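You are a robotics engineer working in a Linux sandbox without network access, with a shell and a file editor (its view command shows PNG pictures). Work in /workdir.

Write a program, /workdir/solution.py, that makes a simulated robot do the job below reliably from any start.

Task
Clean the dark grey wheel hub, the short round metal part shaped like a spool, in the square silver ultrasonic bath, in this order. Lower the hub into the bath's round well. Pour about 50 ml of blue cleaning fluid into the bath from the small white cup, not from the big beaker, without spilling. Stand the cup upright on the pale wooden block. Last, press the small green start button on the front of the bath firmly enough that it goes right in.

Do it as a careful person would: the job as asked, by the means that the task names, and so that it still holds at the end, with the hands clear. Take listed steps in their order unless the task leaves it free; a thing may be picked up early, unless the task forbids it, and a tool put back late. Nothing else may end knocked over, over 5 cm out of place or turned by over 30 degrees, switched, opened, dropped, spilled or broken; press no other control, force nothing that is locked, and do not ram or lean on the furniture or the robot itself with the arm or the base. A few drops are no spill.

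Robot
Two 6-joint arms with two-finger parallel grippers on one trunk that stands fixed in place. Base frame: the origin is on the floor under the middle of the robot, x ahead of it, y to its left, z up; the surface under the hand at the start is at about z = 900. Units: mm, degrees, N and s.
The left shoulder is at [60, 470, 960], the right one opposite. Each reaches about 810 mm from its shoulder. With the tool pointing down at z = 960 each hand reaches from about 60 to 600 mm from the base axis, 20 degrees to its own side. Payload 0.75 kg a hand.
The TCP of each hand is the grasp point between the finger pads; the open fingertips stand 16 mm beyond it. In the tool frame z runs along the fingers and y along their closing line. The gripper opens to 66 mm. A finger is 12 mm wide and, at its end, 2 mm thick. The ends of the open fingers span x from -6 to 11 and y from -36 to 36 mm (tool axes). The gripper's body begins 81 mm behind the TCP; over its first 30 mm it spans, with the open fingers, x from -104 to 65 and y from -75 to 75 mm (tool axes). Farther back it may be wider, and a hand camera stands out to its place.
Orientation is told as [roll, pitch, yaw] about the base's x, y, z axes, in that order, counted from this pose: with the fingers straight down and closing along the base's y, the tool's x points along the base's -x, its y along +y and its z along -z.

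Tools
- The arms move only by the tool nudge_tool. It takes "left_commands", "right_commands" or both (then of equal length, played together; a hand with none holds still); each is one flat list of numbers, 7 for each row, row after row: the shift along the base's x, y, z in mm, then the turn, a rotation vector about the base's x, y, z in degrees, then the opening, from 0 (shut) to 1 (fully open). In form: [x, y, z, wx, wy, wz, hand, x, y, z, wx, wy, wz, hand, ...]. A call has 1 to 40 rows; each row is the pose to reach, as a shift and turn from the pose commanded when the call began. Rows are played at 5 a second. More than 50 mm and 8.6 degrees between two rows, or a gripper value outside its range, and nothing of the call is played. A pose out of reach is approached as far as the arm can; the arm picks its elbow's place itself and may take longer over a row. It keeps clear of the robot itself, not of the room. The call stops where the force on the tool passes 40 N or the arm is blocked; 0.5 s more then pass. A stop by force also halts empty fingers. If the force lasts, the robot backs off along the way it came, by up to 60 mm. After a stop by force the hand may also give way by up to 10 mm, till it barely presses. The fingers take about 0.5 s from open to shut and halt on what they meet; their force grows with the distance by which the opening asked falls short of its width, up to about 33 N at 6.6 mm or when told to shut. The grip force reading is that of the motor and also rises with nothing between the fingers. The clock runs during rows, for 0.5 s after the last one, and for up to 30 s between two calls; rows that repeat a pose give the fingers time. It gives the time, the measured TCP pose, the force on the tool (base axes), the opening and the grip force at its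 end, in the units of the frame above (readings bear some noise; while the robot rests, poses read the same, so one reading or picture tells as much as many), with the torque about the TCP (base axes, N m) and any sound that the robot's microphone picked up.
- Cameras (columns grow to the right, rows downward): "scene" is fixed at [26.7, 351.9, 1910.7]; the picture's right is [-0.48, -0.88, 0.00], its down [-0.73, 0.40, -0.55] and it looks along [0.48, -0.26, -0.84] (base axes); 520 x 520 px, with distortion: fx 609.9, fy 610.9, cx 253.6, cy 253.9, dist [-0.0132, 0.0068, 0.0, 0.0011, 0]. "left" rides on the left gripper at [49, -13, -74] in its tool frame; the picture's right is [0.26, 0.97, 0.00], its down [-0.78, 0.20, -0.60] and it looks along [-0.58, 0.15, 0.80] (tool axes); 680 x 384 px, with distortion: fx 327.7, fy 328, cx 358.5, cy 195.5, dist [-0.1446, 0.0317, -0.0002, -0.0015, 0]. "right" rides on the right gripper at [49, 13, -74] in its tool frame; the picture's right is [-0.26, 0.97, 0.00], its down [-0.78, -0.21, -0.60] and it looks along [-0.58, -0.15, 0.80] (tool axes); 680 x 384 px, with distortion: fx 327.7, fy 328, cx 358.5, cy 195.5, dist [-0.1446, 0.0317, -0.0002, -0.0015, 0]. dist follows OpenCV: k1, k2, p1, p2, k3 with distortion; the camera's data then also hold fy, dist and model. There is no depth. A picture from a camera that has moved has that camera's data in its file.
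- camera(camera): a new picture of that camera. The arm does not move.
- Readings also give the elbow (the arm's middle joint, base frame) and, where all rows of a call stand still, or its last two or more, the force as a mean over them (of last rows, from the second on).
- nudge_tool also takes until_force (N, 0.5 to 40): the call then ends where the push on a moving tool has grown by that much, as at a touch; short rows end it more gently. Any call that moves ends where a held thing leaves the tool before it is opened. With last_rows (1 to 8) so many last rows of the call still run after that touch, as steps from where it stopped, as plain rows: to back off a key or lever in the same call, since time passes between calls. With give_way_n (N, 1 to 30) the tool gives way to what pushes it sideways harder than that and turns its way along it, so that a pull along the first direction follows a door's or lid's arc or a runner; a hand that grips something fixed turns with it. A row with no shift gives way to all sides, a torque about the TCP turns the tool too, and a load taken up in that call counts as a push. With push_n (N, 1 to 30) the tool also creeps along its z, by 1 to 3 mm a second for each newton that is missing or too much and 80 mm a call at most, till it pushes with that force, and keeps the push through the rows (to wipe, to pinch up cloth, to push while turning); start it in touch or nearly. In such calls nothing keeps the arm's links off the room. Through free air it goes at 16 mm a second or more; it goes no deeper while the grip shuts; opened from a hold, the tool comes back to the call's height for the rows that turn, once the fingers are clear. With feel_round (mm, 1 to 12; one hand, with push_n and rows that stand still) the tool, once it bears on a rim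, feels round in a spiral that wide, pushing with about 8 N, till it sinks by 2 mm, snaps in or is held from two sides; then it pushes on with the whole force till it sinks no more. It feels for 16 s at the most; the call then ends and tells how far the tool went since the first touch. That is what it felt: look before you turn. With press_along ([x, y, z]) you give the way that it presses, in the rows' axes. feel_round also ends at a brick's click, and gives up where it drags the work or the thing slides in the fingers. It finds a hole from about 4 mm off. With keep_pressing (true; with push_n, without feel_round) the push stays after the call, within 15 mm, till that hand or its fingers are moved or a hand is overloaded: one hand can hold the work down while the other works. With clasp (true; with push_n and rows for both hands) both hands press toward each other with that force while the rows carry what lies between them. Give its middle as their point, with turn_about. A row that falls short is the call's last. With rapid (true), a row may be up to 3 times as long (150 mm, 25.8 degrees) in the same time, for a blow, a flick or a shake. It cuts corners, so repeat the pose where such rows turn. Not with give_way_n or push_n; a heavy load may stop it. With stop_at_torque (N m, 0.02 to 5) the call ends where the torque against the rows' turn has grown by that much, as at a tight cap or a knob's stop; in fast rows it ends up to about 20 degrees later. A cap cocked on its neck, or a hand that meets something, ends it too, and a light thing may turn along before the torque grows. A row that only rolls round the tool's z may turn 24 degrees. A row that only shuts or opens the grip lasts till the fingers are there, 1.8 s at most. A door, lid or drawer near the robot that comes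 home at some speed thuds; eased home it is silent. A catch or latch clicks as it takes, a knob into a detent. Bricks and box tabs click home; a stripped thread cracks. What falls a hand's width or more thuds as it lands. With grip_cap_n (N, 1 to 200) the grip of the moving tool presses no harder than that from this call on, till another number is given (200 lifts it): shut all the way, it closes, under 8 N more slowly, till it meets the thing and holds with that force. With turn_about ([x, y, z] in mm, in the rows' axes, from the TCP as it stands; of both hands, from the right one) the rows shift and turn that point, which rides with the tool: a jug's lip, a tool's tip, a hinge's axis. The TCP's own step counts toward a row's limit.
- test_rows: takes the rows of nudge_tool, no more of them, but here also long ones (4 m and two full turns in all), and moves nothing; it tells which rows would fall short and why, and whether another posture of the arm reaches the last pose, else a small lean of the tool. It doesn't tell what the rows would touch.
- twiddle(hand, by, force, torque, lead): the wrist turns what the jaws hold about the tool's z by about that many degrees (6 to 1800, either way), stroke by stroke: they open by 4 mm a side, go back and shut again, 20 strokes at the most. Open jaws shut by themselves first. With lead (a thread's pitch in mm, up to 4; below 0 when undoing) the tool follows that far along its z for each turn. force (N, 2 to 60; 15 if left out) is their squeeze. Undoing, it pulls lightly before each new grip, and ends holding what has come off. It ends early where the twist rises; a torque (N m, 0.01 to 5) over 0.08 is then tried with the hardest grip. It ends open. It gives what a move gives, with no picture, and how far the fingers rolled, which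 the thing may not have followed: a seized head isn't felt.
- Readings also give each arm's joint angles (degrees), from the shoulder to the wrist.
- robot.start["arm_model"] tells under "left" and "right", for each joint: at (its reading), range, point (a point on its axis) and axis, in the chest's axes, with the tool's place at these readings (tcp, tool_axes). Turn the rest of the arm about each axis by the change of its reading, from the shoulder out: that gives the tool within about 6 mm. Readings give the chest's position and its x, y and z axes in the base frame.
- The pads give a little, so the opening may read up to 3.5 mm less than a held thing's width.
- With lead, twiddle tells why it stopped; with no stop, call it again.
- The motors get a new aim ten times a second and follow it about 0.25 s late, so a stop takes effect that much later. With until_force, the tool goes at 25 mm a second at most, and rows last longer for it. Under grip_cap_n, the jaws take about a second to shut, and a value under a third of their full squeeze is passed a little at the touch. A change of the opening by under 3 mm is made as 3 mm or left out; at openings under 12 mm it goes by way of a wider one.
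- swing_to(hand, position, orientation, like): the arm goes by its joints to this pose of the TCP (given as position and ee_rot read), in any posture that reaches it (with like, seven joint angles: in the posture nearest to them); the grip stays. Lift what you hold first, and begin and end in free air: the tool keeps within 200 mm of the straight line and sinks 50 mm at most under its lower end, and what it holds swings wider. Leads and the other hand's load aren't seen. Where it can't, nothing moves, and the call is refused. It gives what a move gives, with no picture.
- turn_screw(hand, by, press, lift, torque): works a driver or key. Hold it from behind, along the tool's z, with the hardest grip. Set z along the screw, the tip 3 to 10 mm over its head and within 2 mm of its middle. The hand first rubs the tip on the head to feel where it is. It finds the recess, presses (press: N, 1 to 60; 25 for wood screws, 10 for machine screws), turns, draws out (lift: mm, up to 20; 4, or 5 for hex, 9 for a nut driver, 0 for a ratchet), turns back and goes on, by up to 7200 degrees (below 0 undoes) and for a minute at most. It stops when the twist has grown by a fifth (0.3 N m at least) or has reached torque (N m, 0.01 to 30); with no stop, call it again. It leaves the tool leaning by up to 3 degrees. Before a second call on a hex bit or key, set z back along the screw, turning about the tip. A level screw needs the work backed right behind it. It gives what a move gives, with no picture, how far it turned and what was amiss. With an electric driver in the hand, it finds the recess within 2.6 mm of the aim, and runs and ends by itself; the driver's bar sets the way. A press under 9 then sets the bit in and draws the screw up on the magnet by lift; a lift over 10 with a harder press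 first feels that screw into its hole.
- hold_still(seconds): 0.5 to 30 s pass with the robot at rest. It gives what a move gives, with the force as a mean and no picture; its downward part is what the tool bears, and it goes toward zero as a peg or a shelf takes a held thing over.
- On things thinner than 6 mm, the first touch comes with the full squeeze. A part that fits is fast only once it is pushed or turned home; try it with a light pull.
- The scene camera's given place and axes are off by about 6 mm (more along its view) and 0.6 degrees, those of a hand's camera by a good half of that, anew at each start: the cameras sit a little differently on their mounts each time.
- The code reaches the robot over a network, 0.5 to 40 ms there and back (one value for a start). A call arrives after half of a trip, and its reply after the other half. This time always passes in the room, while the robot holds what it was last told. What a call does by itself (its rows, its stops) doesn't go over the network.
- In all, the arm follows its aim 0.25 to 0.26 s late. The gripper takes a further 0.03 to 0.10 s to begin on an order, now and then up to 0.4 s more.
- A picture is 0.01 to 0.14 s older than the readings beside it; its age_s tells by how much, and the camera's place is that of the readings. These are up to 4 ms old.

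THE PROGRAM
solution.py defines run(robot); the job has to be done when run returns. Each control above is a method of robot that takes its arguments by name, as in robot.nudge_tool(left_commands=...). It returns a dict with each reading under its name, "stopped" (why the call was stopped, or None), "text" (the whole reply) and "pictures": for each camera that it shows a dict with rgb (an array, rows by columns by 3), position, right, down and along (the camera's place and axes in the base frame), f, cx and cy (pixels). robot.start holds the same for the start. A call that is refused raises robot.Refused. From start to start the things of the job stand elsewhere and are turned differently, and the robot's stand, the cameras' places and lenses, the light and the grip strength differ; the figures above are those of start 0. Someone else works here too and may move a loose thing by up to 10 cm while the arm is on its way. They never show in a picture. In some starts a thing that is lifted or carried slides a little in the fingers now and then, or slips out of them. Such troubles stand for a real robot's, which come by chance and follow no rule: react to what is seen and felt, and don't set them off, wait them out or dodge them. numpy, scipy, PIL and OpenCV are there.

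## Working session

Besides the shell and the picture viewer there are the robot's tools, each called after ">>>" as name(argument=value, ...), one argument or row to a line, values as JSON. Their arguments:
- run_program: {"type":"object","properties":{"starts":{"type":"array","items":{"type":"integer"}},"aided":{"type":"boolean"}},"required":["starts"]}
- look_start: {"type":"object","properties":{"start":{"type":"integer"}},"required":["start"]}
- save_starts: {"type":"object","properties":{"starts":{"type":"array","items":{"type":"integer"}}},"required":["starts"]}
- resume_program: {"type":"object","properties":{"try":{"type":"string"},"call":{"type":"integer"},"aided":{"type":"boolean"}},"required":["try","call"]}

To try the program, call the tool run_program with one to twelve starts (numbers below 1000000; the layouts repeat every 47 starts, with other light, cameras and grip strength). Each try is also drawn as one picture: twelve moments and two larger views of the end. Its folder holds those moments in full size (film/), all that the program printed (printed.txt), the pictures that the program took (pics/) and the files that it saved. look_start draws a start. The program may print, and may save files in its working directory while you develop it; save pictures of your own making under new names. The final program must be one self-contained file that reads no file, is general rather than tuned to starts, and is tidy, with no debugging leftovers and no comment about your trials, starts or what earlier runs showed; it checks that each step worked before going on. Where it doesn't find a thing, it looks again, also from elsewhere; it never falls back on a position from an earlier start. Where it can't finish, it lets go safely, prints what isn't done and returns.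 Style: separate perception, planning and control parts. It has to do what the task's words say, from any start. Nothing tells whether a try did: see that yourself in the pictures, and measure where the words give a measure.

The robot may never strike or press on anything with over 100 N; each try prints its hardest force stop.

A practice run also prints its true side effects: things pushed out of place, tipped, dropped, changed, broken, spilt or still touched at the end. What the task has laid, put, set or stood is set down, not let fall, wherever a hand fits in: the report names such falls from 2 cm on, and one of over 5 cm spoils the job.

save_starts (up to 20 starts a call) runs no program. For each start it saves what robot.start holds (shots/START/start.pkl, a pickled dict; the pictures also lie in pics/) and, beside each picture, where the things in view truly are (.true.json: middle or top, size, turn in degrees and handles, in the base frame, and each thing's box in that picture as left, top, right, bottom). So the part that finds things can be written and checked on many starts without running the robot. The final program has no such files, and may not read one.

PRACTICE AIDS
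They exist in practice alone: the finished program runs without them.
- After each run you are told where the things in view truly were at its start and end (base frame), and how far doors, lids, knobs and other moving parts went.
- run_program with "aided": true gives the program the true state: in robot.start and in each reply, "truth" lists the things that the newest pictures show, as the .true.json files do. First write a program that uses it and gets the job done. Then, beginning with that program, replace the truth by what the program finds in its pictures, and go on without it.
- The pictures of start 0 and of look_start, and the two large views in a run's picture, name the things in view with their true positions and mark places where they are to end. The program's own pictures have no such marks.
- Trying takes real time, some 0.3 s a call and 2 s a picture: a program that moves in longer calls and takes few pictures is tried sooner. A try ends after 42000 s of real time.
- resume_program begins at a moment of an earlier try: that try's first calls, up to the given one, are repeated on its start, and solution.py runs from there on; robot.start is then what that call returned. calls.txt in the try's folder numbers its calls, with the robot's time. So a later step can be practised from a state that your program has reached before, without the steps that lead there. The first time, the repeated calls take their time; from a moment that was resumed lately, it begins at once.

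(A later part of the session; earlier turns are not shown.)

```bash
cd /workdir && wc -l src/*.py && cat src/c_plan.py
```

```text
  120 src/a_head.py
  518 src/b_percep.py
  567 src/c_plan.py
  233 src/d_control.py
  506 src/e_job.py
 1944 total
# ----------------------------------------------------------------------------
# Planning: the arm's kinematics
# ----------------------------------------------------------------------------

JOINTS = [0, 1, 3, 4, 5, 6]  # the six of the seven told joints that move
LEAST_BEND, EASY_BEND = 7.0, 50.0  # of the elbow
SLACK_BEND = 24.0  # below it, some degrees of the elbow hardly change the reach
TRAVEL_SLACK = 100.0


def aim(heading, tilt, rolled=False):
    """Tool axes that point outward by tilt from straight down; rolled puts the camera on top."""
    return about_z(heading) @ about_y(-tilt) @ TOOL_DOWN @ about_z(180.0 * rolled)


def resampled(path, marks, wanted):
    return np.stack([np.interp(wanted, marks, angles) for angles in np.transpose(path)], 1)


class Kinematics:
    """A waist, two links in a vertical plane and a three-axis wrist that stays bent one way."""

    def __init__(self, start, side):
        model = start["arm_model"][side]
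        shoulder, elbow, wrist = (np.array(model["point"][k], float) for k in (1, 3, 5))
        self.shoulder = np.array(start["chest position"], float) + shoulder
        self.upper, self.fore = length(elbow - shoulder), length(wrist - elbow)
        self.hand = length(np.array(model["tcp"]) - wrist)
        sense = float(np.sign(model["axis"][0][2]))
        self.senses = np.array([sense, 1, 1, sense, 1, sense])
        outward = (elbow - shoulder) @ about_z(sense * model["at"][0])[:, 0]
        self.crank = math.degrees(math.atan2(outward, elbow[2] - shoulder[2])) - model["at"][1]
        self.limits = np.array(model["range"], float)[JOINTS]
        self.limits[2, 0], self.limits[4, 0] = self.crank, 0.0

    def read(self, angles):
        return np.array(angles, float)[JOINTS] * self.senses

    def elbow(self, q):
        return self.shoulder + (about_z(q[0]) @ about_y(q[1] + self.crank))[:, 2] * self.upper

    def forward(self, q):
        forearm = about_z(q[0]) @ about_y(q[1] + q[2])
        axes = forearm @ about_z(q[3]) @ about_y(q[4]) @ about_z(q[5])
        return Pose(self.elbow(q) + forearm[:, 2] * self.fore + axes[:, 2] * self.hand, axes)

    def inverse(self, pose):
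        """The joint angles for a tool pose; a pose too far off gives the stretched arm."""
        wrist = pose.at - pose.axes[:, 2] * self.hand - self.shoulder
        cosine = (wrist @ wrist - self.upper ** 2 - self.fore ** 2) / (2 * self.upper * self.fore)
        bend = max(math.acos(np.clip(cosine, -1, 1)), math.radians(LEAST_BEND))
        rise = (math.atan2(length(wrist[:2]), wrist[2])
                - math.atan2(self.fore * math.sin(bend), self.upper + self.fore * math.cos(bend)))
        return self.pointing([bearing_of(wrist), math.degrees(rise) - self.crank, math.degrees(bend) + self.crank], pose.axes)

    def pointing(self, q, axes):
        """The joint angles that keep waist, shoulder and elbow of q and give the tool these axes."""
        rest = (about_z(q[0]) @ about_y(q[1] + q[2])).T @ axes
        return np.r_[q[:3], bearing_of(rest[:, 2]), math.degrees(math.acos(np.clip(rest[2, 2], -1, 1))),
                     bearing_of([-rest[2, 0], rest[2, 1]])]

    def with_elbow(self, q, elbow):
        """The joint angles with another elbow that, near full reach, give almost the same tool pose."""
        return self.pointing([q[0], q[1] - (elbow - q[2]) / 2, elbow], self.forward(q).axes)

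    def bend(self, pose):
        return self.inverse(pose)[2] - self.crank

    def spare(self, pose):
        """By how many degrees the joints stay off their ends, the stretched arm and the straight wrist."""
        q = self.inverse(pose)
        return float(min((q - self.limits[:, 0] - [6, 4, 11, 7, 14, 7]).min(), (self.limits[:, 1] - 7 - q).min()))

    def heading(self, point):
        return bearing_of(point - self.shoulder)

    def distance(self, point):
        return length((point - self.shoulder)[:2])

    def outward(self, point):
        return about_z(self.heading(point))[:, 0]

    def swung(self, pose, angle):
        return standing(*self.shoulder, angle) @ pose.shifted(-self.shoulder)

    def strides(self, path):
        """How far the tool shifts and turns from each row of joint angles to the next."""
        poses = [self.forward(q) for q in path]
        return np.transpose([(length(b.at - a.at), length(turn_vector(b.axes @ a.axes.T))) for a, b in zip(poses, poses[1:])])

    def way(self, q, end):
        """Joint angles along an even way round the shoulder, from q to a tool pose."""
        start, last = self.forward(q), self.inverse(end)
        if max(q[2], last[2]) - self.crank < SLACK_BEND and abs(q[2] - last[2]) < 6:
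            last = self.with_elbow(last, q[2])
            end = self.forward(last)
        shares = np.linspace(0, 1, 3 + int(np.abs(last - q).max() / 2))[1:]
        swing, roll = self.heading(end.at) - self.heading(start.at), last[5] - q[5]
        end = self.swung(Pose(end.at, end.axes @ about_z(-roll)), -swing)
        six = np.r_[end.at - start.at, turn_vector(end.axes @ start.axes.T)]
        way = np.array([self.inverse(self.swung(start.nudged(share * six, np.zeros(3)), share * swing)) for share in shares])
        way[:, 5] = q[5] + (way[:, 5] - q[5] + 180) % 360 - 180 + shares * roll
        return list(way)

    def headroom(self, path):
        return min(headroom(self.forward(q).place(HAND_BODY)) for q in path)

    def arches(self, path, slack):
        """Legs that keep above a path, by at most slack mm, with shoulder and elbow rising and then sinking together."""
        shares = np.linspace(0, 1, 7)
        for apex in (0.0, 1.0, 0.5) if slack < TRAVEL_SLACK else (0.5, 0.0, 1.0):
            even = resampled(path, np.linspace(0, 1, len(path)), np.r_[apex * shares, apex + (1 - apex) * shares[1:]])
            top, halves = even[:, 1:3].min(0), (even[:7, 1:3], even[:5:-1, 1:3])
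            rising, sinking = (np.minimum(np.minimum.accumulate(half), half[0] + shares[:, None] * (top - half[0])) for half in halves)
            arch = np.vstack([rising, sinking[-2::-1]])
            if (np.radians(even[:, 1:3] - arch) @ [self.upper + self.fore, self.fore]).max() <= slack:
                arch = np.array([self.pointing(np.r_[q[0], angles], self.forward(q).axes) for q, angles in zip(even, arch)])
                arch[:, 5] = even[:, 5] + (arch[:, 5] - even[:, 5] + 180) % 360 - 180
                if self.headroom(arch) > min(self.headroom(even) - 8, 28.0):
                    return [arch[:7], arch[6:]]
        even = resampled(path, np.linspace(0, 1, len(path)), np.linspace(0, 1, 13))
        return self.arches(even[:7], slack) + self.arches(even[6:], slack)

    def legs(self, path, slack, least_bend):
        """Splits a path so that near full reach shoulder and elbow never turn against each other.

        If they do, their friction reads as a force large enough to stop the arm.
        """
        steps, legs, end = np.diff(path, axis=0), [path[:1]], 0
        for stretched, run in itertools.groupby(np.minimum(path[1:, 2], path[:-1, 2]) < least_bend + self.crank):
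            start, end = end, end + len(list(run))
            opposed = start + np.flatnonzero(stretched * steps[start:end, 1] * steps[start:end, 2] < 0)
            parts = [path[start:end + 1]]
            if len(opposed):
                parts = self.arches(path[opposed[0]:opposed[-1] + 2], slack)
                parts[0] = np.vstack([path[start:opposed[0]], parts[0]])
                parts[-1] = np.vstack([parts[-1], path[opposed[-1] + 2:end + 1]])
            legs[-1:] = [np.vstack([legs[-1], parts[0][1:]]), *parts[1:]]
        return [leg for leg in legs if np.ptp(leg, axis=0).max() > 0.15] or [path]

    def lifted(self, pose, rise):
        """The pose raised by the shoulder, with the elbow still and the tool's axes kept."""
        q = self.inverse(pose)
        q[1] -= math.degrees(rise / self.distance(pose.place(-self.hand * UP)))
        return self.forward(self.pointing(q, pose.axes))

    def pitched(self, pose, pivot, angle):
        return pose.nudged(np.r_[0, 0, 0, np.cross(self.outward(pivot), UP) * angle], pose.local(pivot))

    def leaned(self, pose, pivot, most):
        """The pose, pitched up about a point by the least angle that brings it in reach; None if none does."""
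        tipped = (self.pitched(pose, pivot, angle) for angle in range(most + 1))
        return next((pose for pose in tipped if self.spare(pose) > 0), None)

    def carried(self, pose, pivot, shift):
        """The pose with a point of it shifted; near full reach it pitches about that point, so that the elbow keeps its bend."""
        bend, pose, pivot, angle = min(self.bend(pose), EASY_BEND), pose.shifted(shift), pivot + shift, -25.0
        if bend == EASY_BEND <= self.bend(pose):
            return pose
        for step in 30.0 / 2 ** np.arange(11):
            angle += step * (self.bend(self.pitched(pose, pivot, angle + step)) < bend)
        return self.pitched(pose, pivot, angle)


class Calibration:
    """How far the joints truly stand from their readings, learnt from what is seen to be level."""
    DOUBT = np.array([0.2, 0.7, 1.0, 2.0, 2.5, 2.5])

    def __init__(self, kinematics):
        self.kinematics, self.offsets, self.covariance = kinematics, np.zeros(6), np.diag(self.DOUBT ** 2)
        self.last = np.zeros(6)

    def learn(self, q, seen, height, noise):
        """A Kalman step for a level thing at a known height; seen is its pose in the tool's frame."""
        def faults(offsets):
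            pose = self.kinematics.forward(q + offsets) @ seen
            return np.r_[np.degrees(pose.axes[:2, 2]), pose.at[2] - height]

        self.covariance += np.diag(self.DOUBT ** 2) * 0.2 * min(np.abs(q - self.last).sum() / 150, 1.0)
        slopes = np.stack([(faults(self.offsets + 0.1 * step) - faults(self.offsets)) / 0.1 for step in np.eye(6)], 1)
        fault, expected = faults(self.offsets), slopes @ self.covariance @ slopes.T + np.diag(noise) ** 2
        surprise = fault @ np.linalg.solve(expected, fault)
        gain = self.covariance @ slopes.T @ np.linalg.inv(expected) * min(1.0, 12.0 / max(surprise, 1e-6))
        self.offsets = self.offsets - gain @ fault
        self.covariance -= gain @ slopes @ self.covariance
        self.last = q


# ----------------------------------------------------------------------------
# Planning: clearance
# ----------------------------------------------------------------------------

CABINET_EDGE = np.array([680.0, 1280.0])  # x and z of the lower front edge of the cabinets over the bench
HAND_BODY = np.vstack([
    lattice((-32, 26), np.linspace(-75, 75, 7), (-78, -120)),  # the fingers' rail
    lattice((-26, 26), (-35, 0, 35), (-150, -185, -220)),  # the wrist
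    lattice((50,), (-22, 0, 22), (-62, -82)), lattice((66,), (-22, 0, 22), (-71,)),  # the camera
    [(x, y, z) for x, z in ((-107, -113), (-98, -87), (-80, -78), (-90, -122), (-72, -130)) for y in (-22, 22)]])  # the bracket
HUB_BODY = np.vstack([ring(HUB_RADIUS, z, 0, 16)[:, :3] for z in (0.0, 42.0)])
CUP_BODY = np.vstack([ring(CUP_FOOT_RADIUS, 0.0, 0, 16)[:, :3], ring(CUP_RIM_RADIUS, CUP_HEIGHT, 0, 16)[:, :3]])


def hand_points(tool, opening):
    blade = np.vstack([FINGER_BLADE, (FINGER_BLADE[[0, 1]] + FINGER_BLADE[[6, 5]]) / 2, FINGER_ROOT])
    return tool.place(np.vstack([HAND_BODY, finger_points(blade, 1, opening), finger_points(blade, -1, opening)]))


def arm_points(kinematics, tool, opening):
    wrist, elbow = tool.at - tool.axes[:, 2] * kinematics.hand, kinematics.elbow(kinematics.inverse(tool))
    forearm = wrist + np.linspace(0, 0.7, 5)[:, None] * (elbow - wrist) - 35 * UP
    sideways = 30 * np.cross(kinematics.outward(wrist), UP)
    return np.vstack([hand_points(tool, opening), forearm + sideways, forearm - sideways])


def gaps(shape, pose, points):
    """How far each point is from a standing thing; below zero inside it."""
    local = pose.upright().local(points)
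    radius, above = np.linalg.norm(local[:, :2], axis=1), local[:, 2] - shape.height
    if shape in (BLOCK, BATH):
        beyond = np.abs(local[:, :2]) - (BLOCK_HALF if shape is BLOCK else (-PANEL_X, BATH_HALF))
        beside = np.linalg.norm(np.maximum(beyond, 0), axis=1) + np.minimum(beyond.max(1), 0)
        if shape is BATH:
            beside = np.maximum(beside, WELL_RADIUS - 3 - radius)
    else:
        beside = radius - (BEAKER_RIM_RADIUS if shape is BEAKER else CUP_RIM_RADIUS)
    return np.hypot(np.maximum(beside, 0), np.maximum(above, 0)) + np.minimum(np.maximum(beside, above), 0)


def headroom(points):
    short = CABINET_EDGE - points[:, ::2]
    return (np.linalg.norm(np.maximum(short, 0), axis=1) + np.minimum(short.max(1), 0)).min()


def clearance(points, things, skip=()):
    return min(100.0, headroom(points), *[gaps(shape, pose, points).min() for shape, pose in things.items() if shape not in skip])


def merit(kinematics, poses, opening, things, skip=()):
    """How good a row of tool poses is: by its clearance, then by its joints' room; None if out of reach."""
    spare = min(kinematics.spare(pose) for pose in poses)
    if spare <= -1:
        return None
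    room = clearance(np.vstack([arm_points(kinematics, pose, opening) for pose in poses]), things, skip)
    bend = min(kinematics.bend(pose) for pose in poses)
    return min(room, 15.0) + 0.2 * min(room, 40.0) + 0.3 * min(spare, 12.0) + 0.1 * min(bend, EASY_BEND)


def best_of(options):
    """The plan with the highest merit among (merit, plan) pairs; None if there is none."""
    options = [option for option in options if option[0] is not None]
    return max(options, key=lambda option: option[0])[1] if options else None


# ----------------------------------------------------------------------------
# Planning: hand poses for the steps
# ----------------------------------------------------------------------------

HUB_OPENING, CUP_GRIP_TILT, PRESS_TILT = 40.0, 45.0, 56.0
TRAVEL_Z, HUB_TRAVEL_Z, HUB_OFF_MIDDLE = 1105.0, 1135.0, 37.0
CROSSING_REACH, MACHINES_Z = 620.0, 1110.0  # beyond this reach machines of this height may stand on the bench
ROLLED_SWINGS = (20, 12, 28, 36, 45, 55)  # heading against the arm's plane; without it the last joint is at its end


def hub_grip(heading, tilt):
    """The tool in the hub's frame: the fingertips' low corners beside the bearing, on the shoulder."""
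    axes = aim(heading, tilt)
    return Pose(about_z(heading) @ [-1.5, 0, HUB_SHOULDER_Z] - axes @ [FINGER_TIP_X[1], 0, FINGER_TIP_Z], axes)


def pinched_height(grip):
    """How many mm of the hub's bearing lie between the fingers' faces."""
    heights = np.linspace(HUB_SHOULDER_Z, HUB_TOP_Z, 41)
    x, _, z = grip.local(np.outer(heights, UP)).T
    behind = FINGER_TIP_Z - z
    between = (behind > 0) & (x > FINGER_TIP_X[0] - 0.34 * behind) & (x < FINGER_TIP_X[1] + 0.25 * behind)
< truncated lines 283-289 >
...@ [2.0, 0, 13.0] - axes @ [FINGER_TIP_X[0], 0, FINGER_TIP_Z], axes)


def on(thing, grip):
    """A grip that is given along the base's axes, set on a thing as it was seen."""
    return Pose(thing.at, turn_between(UP, thing.axes[:, 2])) @ grip


def backed(pose, back, up=0.0):
    return pose.shifted(-back * pose.axes[:, 2] + up * UP)


def withdrawn(kinematics, tool):
    """Back and up from what the open fingers stand round; the hand pitches down so that the elbow keeps its bend."""
    ahead, wrist = unit(tool.axes[:, 2] * [1, 1, 0]), -kinematics.hand * UP
    reach = tool.place(wrist) - kinematics.shoulder
    back = np.clip(80 * reach[2] / max(reach @ ahead, 150.0), 0, 50) + 5
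    return tool.nudged(np.r_[80 * UP - back * ahead, 15 * np.cross(UP, ahead)], wrist)


def route(kinematics, start, end, height):
    """Tool poses from one place to another that pass at this height, short of the bench's back or higher over it."""
    if length((end.at - start.at)[:2]) < 30 and abs(kinematics.inverse(end)[5] - kinematics.inverse(start)[5]) < 45:
        return [end]
    reach = np.inf
    if abs(kinematics.heading(end.at) - kinematics.heading(start.at)) > 12:
        reach = max(CROSSING_REACH, min(kinematics.distance(start.at), kinematics.distance(end.at)) - 25)
        height = max(height, np.interp(reach - CROSSING_REACH, (0, 40), (height, MACHINES_Z + 55)))

    def raised(pose, least_bend):
        pose = pose.shifted(UP * max(height - pose.at[2], 0.0))
        for _ in range(30):
            if kinematics.bend(pose) < least_bend or kinematics.distance(pose.at) > reach:
                pose = pose.shifted(-8 * kinematics.outward(pose.at))
        return pose

    bends = [min(kinematics.bend(pose), EASY_BEND) - 1 for pose in (start, end)]
    return [raised(start, bends[0]), raised(end, bends[1]), end]


def plan_view(kinematics, mount, things, point, distance, tilts, side=0):
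    """A clear pose from which the hand's camera sees a point over the fingertips; rolled if a side is given."""
    options = []
    for rank, tilt in enumerate(tilts):
        for farther in (0, 40, -40, 80, -80):
            for swing in (20, 30, 45) if side else (0,):
                axes = aim(kinematics.heading(point) + side * swing, tilt, rolled=side != 0)
                pose = Pose(point - axes @ mount.place(np.array([0, -0.15, 1]) * (distance + farther)), axes)
                if clearance(hand_points(pose, FULL_OPENING), things) > 30 and pose.at[2] > BENCH_Z + 60:
                    value = merit(kinematics, [pose], FULL_OPENING, things)
                    options.append((value and value - rank - 0.05 * abs(farther) - 0.02 * swing, pose))
    return best_of(options)


def plan_hub_grip(kinematics, things, tilt):
    hub, options = things[HUB].upright(), []
    for swing in range(-45, 46, 15):
        heading = kinematics.heading(hub.at) + swing
        grip = on(hub, hub_grip(heading, tilt))
        value = merit(kinematics, [grip, backed(grip, 50, 10)], FULL_OPENING, things, [HUB])
        options.append((value and value - 0.05 * abs(swing), heading))
    return best_of(options)


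def plan_cup_grip(kinematics, things, sides=(1, -1)):
    """The heading of the grip and to which side of the arm's plane it swings."""
    cup, options = things[CUP].upright(), []
    for side in sides:
        for rank, swing in enumerate(ROLLED_SWINGS):
            heading = kinematics.heading(cup.at) + side * swing
            grip = on(cup, cup_grip(heading))
            value = merit(kinematics, [grip, backed(grip, 60), backed(grip, 0, 75)], FULL_OPENING, things, [CUP])
            options.append((value and value - 0.3 * rank - (side != sides[0]), (heading, side)))
    return best_of(options)


def turned_to(tool, heading):
    """A tool pose in a round thing's frame, turned about that thing's axis to this heading."""
    return standing(0, 0, 0, heading - bearing_of(tool.axes[:, 2])) @ tool


def way_down(kinematics, bath, down, pivot):
    """Tool poses down into the well: in over its middle, or as much nearer as the cabinets above it demand."""
    outward, way = kinematics.outward(pivot), []
    sideways = np.cross(UP, outward)
    for rise, share, most_back in ((100, 1.0, 90), (84, 1.0, 38), (62, 0.8, 32), (42, 0.4, 22), (20, 0.0, 0)):
        shift, back = rise * UP + share * sideways * (sideways @ (bath.at - pivot)), outward @ (bath.at - pivot)
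        while back < most_back and headroom(kinematics.carried(down, pivot, shift).place(HAND_BODY)) < 30:
            shift, back = shift - 4 * outward, back + 4
        way.append(kinematics.carried(down, pivot, shift))
    return way + [down]


def plan_well(kinematics, bath, grip, side):
    """The merit and the tool poses of the best way down into the well, to its side away from the pour."""
    bath, options = bath.upright(), []
    for aside, swing in itertools.product((85, 70, 55, 40, 25), (0, -12, 12, 22)):
        spot = bath.at - HUB_OFF_MIDDLE * about_z(kinematics.heading(bath.at) + side * aside)[:, 0]
        tool = turned_to(grip, kinematics.heading(spot) + swing)
        pivot = spot + (WELL_FLOOR_Z + 25) * UP
        down = kinematics.leaned(tool.shifted(spot + WELL_FLOOR_Z * UP), pivot, 10)
        if down:
            lean = (down @ grip.inverse()).lean
            way = way_down(kinematics, bath, down.shifted(UP * HUB_RADIUS * math.sin(math.radians(lean))), pivot)
            hand = np.vstack([hand_points(pose, HUB_OPENING) for pose in way])
            room = min(gaps(BATH, bath, hand).min(), 18.0) + min(gaps(BATH, bath, down.place(HAND_BODY)).min(), 14.0)
            value = (room + min(headroom(hand), 25.0) + 0.22 * min(kinematics.bend(down), 30.0)
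                     + 0.15 * aside - 0.7 * lean - 0.03 * abs(swing))
            if min(kinematics.spare(pose) for pose in way) > -2:
                options.append((value, (value, way)))
    return best_of(options) or (None, None)


def plan_low_carry(kinematics, things, tool, grip):
    """Tool poses that take the lifted hub toward the bath, low over the bench and wide of everything.

    From their end the way up to the well does not pass over the cup.  There are none if no such way is clear.
    """
    def room(pose):
        return clearance(np.vstack([hand_points(pose, HUB_OPENING), (pose @ grip.inverse()).place(HUB_BODY)]), things)

    bath, least, options = things[BATH].upright(), min(room(tool) - 3, 28.0), []
    for x, y, swing in lattice(range(-180, -360, -35), range(-150, 151, 25), (0, 20, 40)):
        spot = np.r_[bath.place([x, y, 0])[:2], (tool @ grip.inverse()).at[2]]
        end = turned_to(grip, kinematics.heading(spot) + swing).shifted(spot)
        if room(end) < 28 or kinematics.spare(end) < 0:
            continue
        off_cup = gaps(CUP, things[CUP], np.linspace(spot, bath.at + 30 * UP, 12)).min()
        value = min(off_cup, 80) - 0.4 * math.hypot(x, y) - 0.2 * swing
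        corner = kinematics.swung(tool, 0.8 * (kinematics.heading(end.at) - kinematics.heading(tool.at)))
        options += [(value + min(room(end), 45), [end]), (value + min(room(end), room(corner), 45) - 5, [corner, end])]
    for _, poses in sorted(options, key=lambda option: -option[0]):
        way = [q for a, b in zip([tool] + poses, poses) for q in kinematics.way(kinematics.inverse(a), b)]
        if all(room(kinematics.forward(q)) > least for q in way):
            return poses
    return []


def plan_hub_tilt(kinematics, bath, side):
    """How far the hand has to tilt on the hub so that it reaches into the well."""
    return best_of([(plan_well(kinematics, bath, hub_grip(0, tilt), side)[0], tilt) for tilt in (25, 30, 35, 40)])


@dataclass(frozen=True, eq=False)
class Pour:
    """Tips the held cup, sideways and forward, by rolling the last joint alone."""
    level: Pose  # the tool before it rolls
    grip: Pose
    side: int

    def rolled(self, roll):
        return Pose(self.level.at, self.level.axes @ about_z(-self.side * roll))

    def tool(self, tilt):
        rolls = np.arange(0.0, 171.0, 5.0)
        leans = np.maximum.accumulate([(self.rolled(roll) @ self.grip.inverse()).lean for roll in rolls])
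        return self.rolled(np.interp(tilt, leans, rolls))

    def shifted(self, shift):
        return replace(self, level=self.level.shifted(shift))


def tilt_leaving(volume):
    """How far a brisk pour tips the cup to leave these ml in it; some stay beyond what it would keep at rest."""
    return tilt_keeping(volume - np.interp(volume, (10, 35), (2.0, 6.5)))


def stream(cup):
    """Where the fluid may fall from a tilted cup: off its foot, off its lip and thrown past the lip."""
    way = unit(cup.axes[:, 2] * [1, 1, 0])
    down = unit(cup.axes[:, 2] * cup.axes[2, 2] - UP)
    lip = cup.place(UP * CUP_HEIGHT) + CUP_RIM_RADIUS * down
    return np.array([cup.at + CUP_FOOT_RADIUS * down, lip, lip + 25 * way])[:, :2]


def plan_pour(kinematics, things, grip, side, tilts):
    """The lowest pour over these tilts whose stream stays well inside the rim and misses the hub."""
    bath, hub, options = things[BATH].upright(), things[HUB].upright(), []
    for swing, pitch in lattice((0, -10, -20), (40, 45, 50, 55, 60), (0,))[:, :2]:
        heading = kinematics.heading(bath.at) + side * swing
        middle = Pour(Pose(bath.at + (BATH_HEIGHT + 24) * UP, aim(heading, pitch, rolled=True)), grip, side)
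        tools = [middle.tool(tilt) for tilt in tilts]
        cups = [tool @ grip.inverse() for tool in tools]
        if cups[-1].lean < tilts[-1] - 1:
            continue
        hand = np.vstack([hand_points(tool, 2 * CUP_FOOT_RADIUS) for tool in tools])
        body, falls = np.vstack([cup.place(CUP_BODY) for cup in cups]), np.array([stream(cup) for cup in cups[1:]])
        for shift in lattice(range(-48, 49, 8), range(-56, 57, 8), (0,)) @ about_z(heading).T:
            inside = WELL_RADIUS - np.linalg.norm(falls + (shift - bath.at)[:2], axis=2).max()
            if inside < 15:
                continue
            off_hub = np.linalg.norm(falls[:, 1:] + (shift - hub.at)[:2], axis=2).min() - HUB_RADIUS
            for rise in range(0, 60, 4):
                moved = shift + rise * UP
                if min(gaps(BATH, bath, hand + moved).min() - 4, gaps(BATH, bath, body + moved).min(),
                       (body + moved)[:, 2].min() - hub.at[2] - HUB_TOP_Z) > 11:
                    break
            spare = min(kinematics.spare(tool.shifted(moved)) for tool in tools)
            if spare > 0:
                value = min(inside, 35) + 0.7 * min(off_hub, 25) - 0.3 * rise - 0.2 * pitch + 0.2 * min(spare, 15)
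                options.append((value, middle.shifted(moved)))
    return best_of(options)


def before_pour(kinematics, pour):
    """The tool with the cup upright over the well."""
    at = pour.level.at - 30 * kinematics.outward(pour.level.at)
    at[2] = max(at[2] + 12, TRAVEL_Z - 10)
    pose = Pose(at, turned_to(pour.grip, kinematics.heading(at) + ROLLED_SWINGS[0] * pour.side).axes)
    return kinematics.leaned(pose, at, 20) or pose


def stand_poses(kinematics, grip, spot, heading):
    """The tool with the held cup over a spot and with the cup on it; None if that is out of reach."""
    down = kinematics.leaned(turned_to(grip, heading).shifted(spot), spot, 14)
    if not down:
        return None
    down = down.shifted(UP * CUP_FOOT_RADIUS * math.sin(math.radians((down @ grip.inverse()).lean)))
    return kinematics.carried(down, spot, 40 * UP), down


def plan_stand(kinematics, things, grip, side, spot):
    """The merit and the hand's heading for standing the cup on a spot."""
    options = []
    for rank, swing in enumerate(ROLLED_SWINGS):
        heading = kinematics.heading(spot) + side * swing
        poses = stand_poses(kinematics, grip, spot, heading)
        value = poses and merit(kinematics, [*poses, withdrawn(kinematics, poses[1])], FULL_OPENING, things, [CUP])
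        if value is not None:
            options.append((value - 1.5 * (poses[1] @ grip.inverse()).lean - 0.3 * rank, heading))
    return max(options, default=(None, None))


def press_pose(bath, axes, depth=0.0):
    """The tool with the shut fingertips' foremost corner on the middle of the button, or so much deeper."""
    return Pose(bath.place(BUTTON + [depth, 0, 0]) - axes @ [FINGER_TIP_X[0], 0, FINGER_TIP_Z], axes)


def before_button(bath, axes):
    return press_pose(bath, axes, -45.0).shifted(30 * UP)


def plan_press(kinematics, things):
    """The merit and the tool's axes for pressing the button."""
    bath, options = things[BATH].upright(), []
    for tilt, swing in itertools.product((56, 50), (0, -12, 12, -22, 22, -30, 30, -36, 36, -44, 44)):
        axes = aim(bearing_of(bath.axes[:, 0]) + swing, tilt)
        pressing, way = press_pose(bath, axes), [before_button(bath, axes).shifted(up * UP) for up in (0, 35, 70)]
        values = [merit(kinematics, way, FULL_OPENING, things), merit(kinematics, [pressing], 0.0, things, [BATH])]
        if None not in values and gaps(BATH, bath, pressing.place(HAND_BODY)).min() > 9:
            options.append((min(values) - 0.15 * abs(swing) + 0.3 * (tilt - 56), swing, axes))
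    return max(options, key=lambda option: option[0], default=(None, None, None))[::2]


@dataclass(frozen=True, eq=False)
class Ending:
    """Where on the block the cup is stood, in which heading of the hand, and the tool's axes at the button."""
    spot: np.ndarray
    heading: float
    press: np.ndarray


def plan_ending(kinematics, things, grip, side):
    """Picks among the spots that bear the cup's whole foot one that leaves room to press the button."""
    block, options = things[BLOCK].upright(BLOCK.pivot), []
    for x, y in ((0, 0), (-17, 0), (17, 0), (0, -8), (0, 8), (-32, -7), (-32, 7), (32, -7), (32, 7)):
        spot = block.place([x, y, BLOCK_HEIGHT])
        standing_value, heading = plan_stand(kinematics, things, grip, side, spot)
        if heading is not None:
            pressing_value, press = plan_press(kinematics, {**things, CUP: standing(*spot)})
            if press is not None:
                options.append((standing_value + pressing_value - 0.15 * abs(x) - 0.4 * abs(y), Ending(spot, heading, press)))
    return best_of(options)


def plan_watch(kinematics, view, mount, points):
    """A pose for the idle hand, out of the working arm's way, in which its camera sees most of these groups of points."""
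    options = []
    for place, heading, pitch in itertools.product(([230, 40, 270], [330, 20, 300]), range(50, 101, 5), range(110, 141, 5)):
        along = about_z(heading) @ about_y(pitch) @ UP
        right = unit(np.cross(UP, along))
        view.pose = Pose(kinematics.shoulder + place, np.c_[right, np.cross(along, right), along])
        tool = view.pose @ mount.inverse()
        shares = [view.shows(view.project(group)).mean() for group in points]
        options.append((min(shares) + sum(shares) if kinematics.spare(tool) > 0 else None, tool))
    return best_of(options)
```

```bash
cd /workdir && cat dev/t_pour.py && cat dev/sub.py && cat dev/build.py
```

```text
exec(open('/workdir/dev/dbg.py').read())
class R:
    def __init__(s,st): s.start=st
for a in sys.argv[1:]:
    i=int(a.rstrip('v')); s0,th=layout(i); A=Arm(R(s0),'left'); K=A.kinematics; A.false_forces=[45]*9
    h,side=plan_cup_grip(K,th); g=cup_grip(h); del th[CUP]; tilt=plan_hub_tilt(K,th[BATH],side); hg=hub_grip(0,tilt); th[HUB]=plan_well(K,th[BATH],hg,side)[1][-1]@hg.inverse()
    first,last=tilt_keeping(75),tilt_leaving(25); t0=time.time(); pour=plan_pour(K,th,g,side,[first-16,first-3,(first+last)/2,last+1]); t1=time.time(); end=plan_ending(K,th,g,side); t2=time.time()
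    A.q=A.command=K.inverse(pour.tool(first-16)); pour=Pour(A.tool,g,side)
    m=Motion(A).relax().roll(pour.tool(last),35).hold(3); n0=len(m.rows); m.through(K.lifted(A.tool,max(HUB_TRAVEL_Z-A.tool.at[2],0)),pace=3); n1=len(m.rows)
    m.through(*route(K,m.tool,stand_poses(K,g,end.spot,end.heading)[0],TRAVEL_Z),pace=3,slack=100)
    Ps=[K.forward(r[:6]) for r in m.rows[n1:]]
    print(i,'plan %.1f %.1f'%(t1-t0,t2-t1),'rows',n0,n1-n0,len(m.rows)-n1,'head %.0f'%min(headroom(p.place(HAND_BODY)) for p in Ps),'hand %.0f'%min(gaps(BATH,th[BATH],hand_points(p,58)).min() for p in Ps),'cup %.0f'%min(gaps(BATH,th[BATH],(p@g.inverse()).place(CUP_BODY)).min() for p in Ps),'lean %.0f'%max((p@g.inverse()).lean for p in Ps),flush=True)
    if 'v' in a:
        for r in m.rows[n0:]: p=K.forward(r[:6]); print('    ',r[:6].round(1),p.at.round(0),round((p@g.inverse()).lean))
def sub(p,old,new):
    s=open(p).read(); assert s.count(old)==1,(p,old,s.count(old)); open(p,'w').write(s.replace(old,new))
H,V,P,C,J=['/workdir/src/'+n for n in('a_head.py','b_percep.py','c_plan.py','d_control.py','e_job.py')]
import sys,glob,base64,pickle
# usage: build.py [final] [extra.py ...] [ckpt.pkl]
args=sys.argv[1:]; final='final' in args
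parts=[open(f).read() for f in sorted(glob.glob('/workdir/src/*.py'))]
if final:
    text='\n\n'.join(parts); text=''.join(l for l in text.splitlines(True) if '# DEV' not in l)
else:
    text='\n\n'.join(parts+[open('/workdir/dev/devlib.py').read()]+[open(a).read() for a in args if a.endswith('.py')])
    ck=[a for a in args if a.endswith('.pkl')]
    if ck:
        b=open(ck[0],'rb').read(); print('call',pickle.loads(b)['calls'])
        text+='\ndef run(robot):\n    resumed(dev_restore(robot,%r))\n'%base64.b64encode(b).decode()
    text+='''
_run = run
def run(robot):
    try: _run(Counted(robot))
    finally: dev_dump()
'''
open('/workdir/solution.py','w').write(text)
compile(text,'solution.py','exec')
```

```bash
cd /workdir && cat src/d_control.py
```

```text
# ----------------------------------------------------------------------------
# Control: the arm
# ----------------------------------------------------------------------------

ROW_SHIFT, ROW_JOINT_TURNS = 18.0, np.array([4.0, 3.0, 4.0, 6.0, 4.0, 9.0])  # for each row, at a pace of 1
PLAIN_ROW, MOST_ROW_TURN, ROWS_A_CALL = (49.0, 8.4), 23.0, 40
STRETCHED_PACE = 1.6
JOINT_FRICTION = np.array([0.12, 0.7, 0.5, 0.25, 0.22, 0.22])  # degrees by which a joint trails its command
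MOST_SAG = np.array([1.0, 5.0, 4.0, 2.5, 3.0, 2.5])


class Setback(Exception):
    """A step has gone wrong; a new attempt may mend that."""


def friction_share(bend):
    """How large friction reads as a force at this bend of the elbow, against its peak at 20 degrees."""
    ratio = math.sin(math.radians(bend / 2)) / math.sin(math.radians(10.0))
    return 2 * ratio / (1 + ratio ** 2)


def eased(count, depth):
    """Shares of a way for so many rows, slower at both ends."""
    shares = np.linspace(0, 1, 1 + count)
    return shares - depth * np.sin(2 * np.pi * shares) / (2 * np.pi)


class Motion:
    """Rows of joint commands to be played in one go; each leads the wanted angles by the joints' friction and sag."""

    def __init__(self, arm):
        self.arm, self.kinematics = arm, arm.kinematics
        self.q, self.lead, self.opening = arm.q, arm.command - arm.q, arm.opening
        self.senses, self.rows = np.zeros(6), []

    @property
    def offsets(self):
        return self.arm.calibration.offsets

    @property
    def tool(self):
        return self.kinematics.forward(self.q + self.offsets)

    def path(self, poses):
        path = [self.q + self.offsets]
        for pose in poses:
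            path += self.kinematics.way(path[-1], pose)
        return np.array(path) - self.offsets

    def hold(self, rows):
        self.rows += [np.r_[self.q + self.lead, self.opening]] * rows
        return self

    def fingers(self, opening, rows=0):
        self.opening = opening
        return self.hold(rows)

    def relax(self):
        """Takes back the lead, so that the joints press on nothing."""
        self.lead, self.senses = self.arm.sag, np.zeros(6)
        return self.hold(1)

    def step(self, before, q, least):
        arm, moving = self.arm, np.abs(q - before) > least
        self.q, self.senses = q, np.where(moving, np.sign(q - before), self.senses)
        self.lead = np.where(moving, arm.sag + self.senses * arm.friction, self.lead)
        if moving[1] != moving[2] and q[2] - self.kinematics.crank < arm.wary_bend:
            busy, idle = (1, 2) if moving[1] else (2, 1)
            self.lead[idle], self.senses[idle] = arm.sag[idle] + 0.3 * self.senses[busy] * arm.friction[idle], 0.0
        self.hold(1)

    def along(self, path, pace=1.0, slack=15.0):
        for number, leg in enumerate(self.kinematics.legs(path, slack, self.arm.wary_bend)):
            self.hold(2 if number else 0)
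            shifts, turns = self.kinematics.strides(leg)
            rows = np.c_[shifts / ROW_SHIFT, np.abs(np.diff(leg, axis=0)) / ROW_JOINT_TURNS].max(1) + 1e-6
            stretched = np.minimum(leg[1:, 2], leg[:-1, 2]) - self.kinematics.crank < self.arm.wary_bend
            marks = np.r_[0.0, np.cumsum(rows / np.where(stretched, min(pace, STRETCHED_PACE), pace))]
            for count in itertools.count(1 + int(max(marks[-1], turns.sum() / MOST_ROW_TURN))):
                angles = resampled(leg, marks, marks[-1] * eased(count, 0.4 if pace < 2 else 0.6))
                if self.kinematics.strides(angles)[1].max() < MOST_ROW_TURN:
                    break
            for before, q in zip(angles, angles[1:]):
                self.step(before, q, 0.05 / len(angles))
        return self

    def through(self, *poses, pace=1.0, slack=15.0):
        return self.along(self.path(poses), pace, slack)

    def roll(self, pose, rate):
        """Turns the last joint alone to where this pose has it, at so many degrees a second."""
        change = np.eye(6)[5] * (self.kinematics.inverse(pose) - self.offsets - self.q)
        angles = self.q + eased(1 + int(5 * length(change) / rate), 0.5)[:, None] * change
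        for before, q in zip(angles, angles[1:]):
            self.step(before, q, 1e-6)
        return self


class Arm:
    """Brings one arm's joints to wanted readings, and learns their friction and sag as it goes."""

    def __init__(self, robot, side):
        self.robot, self.side = robot, side
        self.kinematics = Kinematics(robot.start, side)
        self.calibration = Calibration(self.kinematics)
        self.take(robot.start)
        self.command, self.opening, self.home = self.q, FULL_OPENING, self.tool
        self.sag, self.friction, self.senses = np.zeros(6), JOINT_FRICTION.copy(), np.zeros(6)
        self.false_forces, self.sounds = [], []

    def take(self, reply):
        self.reply, self.width = reply, reply[self.side + "_width"]
        self.q = self.kinematics.read(reply[self.side + "_joint angles"])

    @property
    def tool(self):
        return self.kinematics.forward(self.q + self.calibration.offsets)

    @property
    def wary_bend(self):
        """The elbow's bend below which the joints' friction may read as a force that stops the arm."""
        peak = np.percentile(self.false_forces, 85) if len(self.false_forces) > 3 else 45.0
        return max((bend for bend in range(20, 70) if peak * friction_share(bend) > 35.0), default=0)

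    def within_limits(self, commands):
        return np.clip(commands, self.kinematics.limits[:, 0] + 6, self.kinematics.limits[:, 1] - 6)

    def swing(self, command):
        """Goes to a joint command in a way that makes the commanded pose known exactly."""
        self.command = self.within_limits(command)
        pose, like = self.kinematics.forward(self.command), np.zeros(7)
        like[JOINTS] = self.command * self.kinematics.senses
        angles = Rotation.from_matrix(pose.axes @ TOOL_DOWN).as_euler("xyz", degrees=True)
        try:
            self.take(self.robot.swing_to(hand=self.side, position=pose.at.tolist(), orientation=angles.tolist(),
                                          like=like.tolist()))
        except self.robot.Refused as refusal:
            self.command = self.q
            raise Setback("the arm cannot swing there: %s" % refusal)
        dev_move(self, [self.command])  # DEV

    def play(self, rows, **options):
        """Plays rows of joint commands and openings; tells whether all of them ran."""
        commands = self.within_limits(rows[:, :6])
        poses = [self.kinematics.forward(q) for q in [self.command, *commands]]
        if np.any(self.kinematics.strides([self.command, *commands]).max(1) > PLAIN_ROW):
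            options["rapid"] = True
        flat = np.ravel([np.r_[pose.at - poses[0].at, turn_vector(pose.axes @ poses[0].axes.T), opening / FULL_OPENING]
                         for pose, opening in zip(poses[1:], rows[:, 6])])
        try:
            self.take(self.robot.nudge_tool(**{self.side + "_commands": flat.tolist()}, **options))
        except self.robot.Refused as refusal:
            raise Setback("a move was refused: %s" % refusal)
        self.command, self.opening = commands[-1], rows[-1, 6]
        self.sounds.append(str(self.reply.get("heard")))
        dev_move(self, commands)  # DEV
        return not self.reply["stopped"] and not any("out of reach" in key for key in self.reply)

    def perform(self, motion, free=True, **options):
        """Plays a motion and tells whether it ran to its end; a slip or a real obstacle is a setback."""
        start, rows = self.q, np.array(motion.hold(1).rows)
        for part in np.array_split(rows, -(-len(rows) // ROWS_A_CALL)):
            if not self.play(part, **options):
                reason = self.reply["stopped"] or "a pose is out of reach"
                self.swing(self.q + self.sag)
                if "left the tool" in reason or self.reply["stopped"] or self.q[2] - self.kinematics.crank > 65:
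                    raise Setback(reason)
                self.false_forces = [max(self.false_forces + [40.0]) + 4] * 20
                return False
        if free:
            self.learn(motion, short=np.abs(self.q - start).max() < 6)
        return True

    def learn(self, motion, short):
        """What a joint trails by in free air is its sag plus its friction; a short move back tells the two apart.

        Near full reach the elbow comes to rest anywhere within some degrees, which tells nothing.
        """
        senses, bend = motion.senses, self.q[2] - self.kinematics.crank
        lead = self.command - (self.q if bend > EASY_BEND - 5 else self.kinematics.with_elbow(self.q, motion.q[2]))
        surplus = senses * (lead - self.sag) - self.friction
        friction = self.friction + 0.35 * surplus * (short & (senses * self.senses < 0))
        self.friction = np.clip(friction, 0.4 * JOINT_FRICTION, 2.0 * JOINT_FRICTION)
        self.sag = np.clip(np.where(senses != 0, lead - senses * self.friction, self.sag), -MOST_SAG, MOST_SAG)
        self.senses = np.where(senses != 0, senses, self.senses)
        if senses[1] * senses[2] < 0 and bend < 100:
            self.false_forces.append(length(self.reply[self.side + "_force"]) / friction_share(bend))

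    def follow(self, path, pace=1.0, slack=15.0, free=True, after=None):
        """Leads the joints along a path, at once after another motion if one is given; takes it up again after a stop."""
        stalls = 0
        for _ in range(10):
            before = self.tool
            if self.perform((after or Motion(self)).along(path, pace, slack), free):
                return
            stalls = stalls + 1 if length(self.tool.at - before.at) < 5 else 0
            if stalls > 3:
                break
            nearest = np.abs(path - self.q)[:, :5].sum(1).argmin()
            path, after = np.vstack([self.q, path[min(nearest + 1, len(path) - 1):]]), None
        raise Setback("the arm is blocked")

    def move(self, *poses, within=None, pace=1.0, slack=15.0, free=True, after=None):
        """Moves the tool through poses and, if asked, homes in till it is within some mm of the last."""
        path = (after or Motion(self)).path(poses)
        self.follow(path, pace, slack, free, after)
        goal = self.kinematics.forward(path[-1] + self.calibration.offsets)
        dev_err(self, goal, 0)  # DEV
        for _ in range(6 if within else 0):
            tool = self.tool
            if max(length(goal.at - tool.at), 1.5 * length(turn_vector(goal.axes @ tool.axes.T))) < within:
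                break
            self.follow(np.array([self.q, path[-1]]))
            dev_err(self, goal, _ + 1)  # DEV

    def travel(self, pose, height, within=None, pace=1.3):
        """Moves the tool to a pose by way of a safe height."""
        self.move(*route(self.kinematics, self.tool, pose, height), within=within, pace=pace, slack=TRAVEL_SLACK)

    def lower(self, pose, pace=0.6):
        """Leads the tool below a pose till it stays behind; tells whether it is borne at about the pose's height."""
        above = np.inf
        for depth in (10.0, 18.0, 26.0):
            self.move(pose.shifted(-depth * UP), pace=pace, slack=25.0, free=False)
            before, above = above, self.tool.at[2] - pose.at[2]
            print("  lower", depth, (self.tool.at - pose.at).round(1), self.reply["t"])  # DEV
            if abs(above) < 4.0 or before - above < 2.5 or above + depth > 22.0:
                return above < 20.0
        return False

    def grip(self, force):
        """Shuts the fingers on a thing; a light grip takes longer."""
        self.perform(Motion(self).fingers(0.0, 3 if force > 30 else 7), grip_cap_n=force)
```

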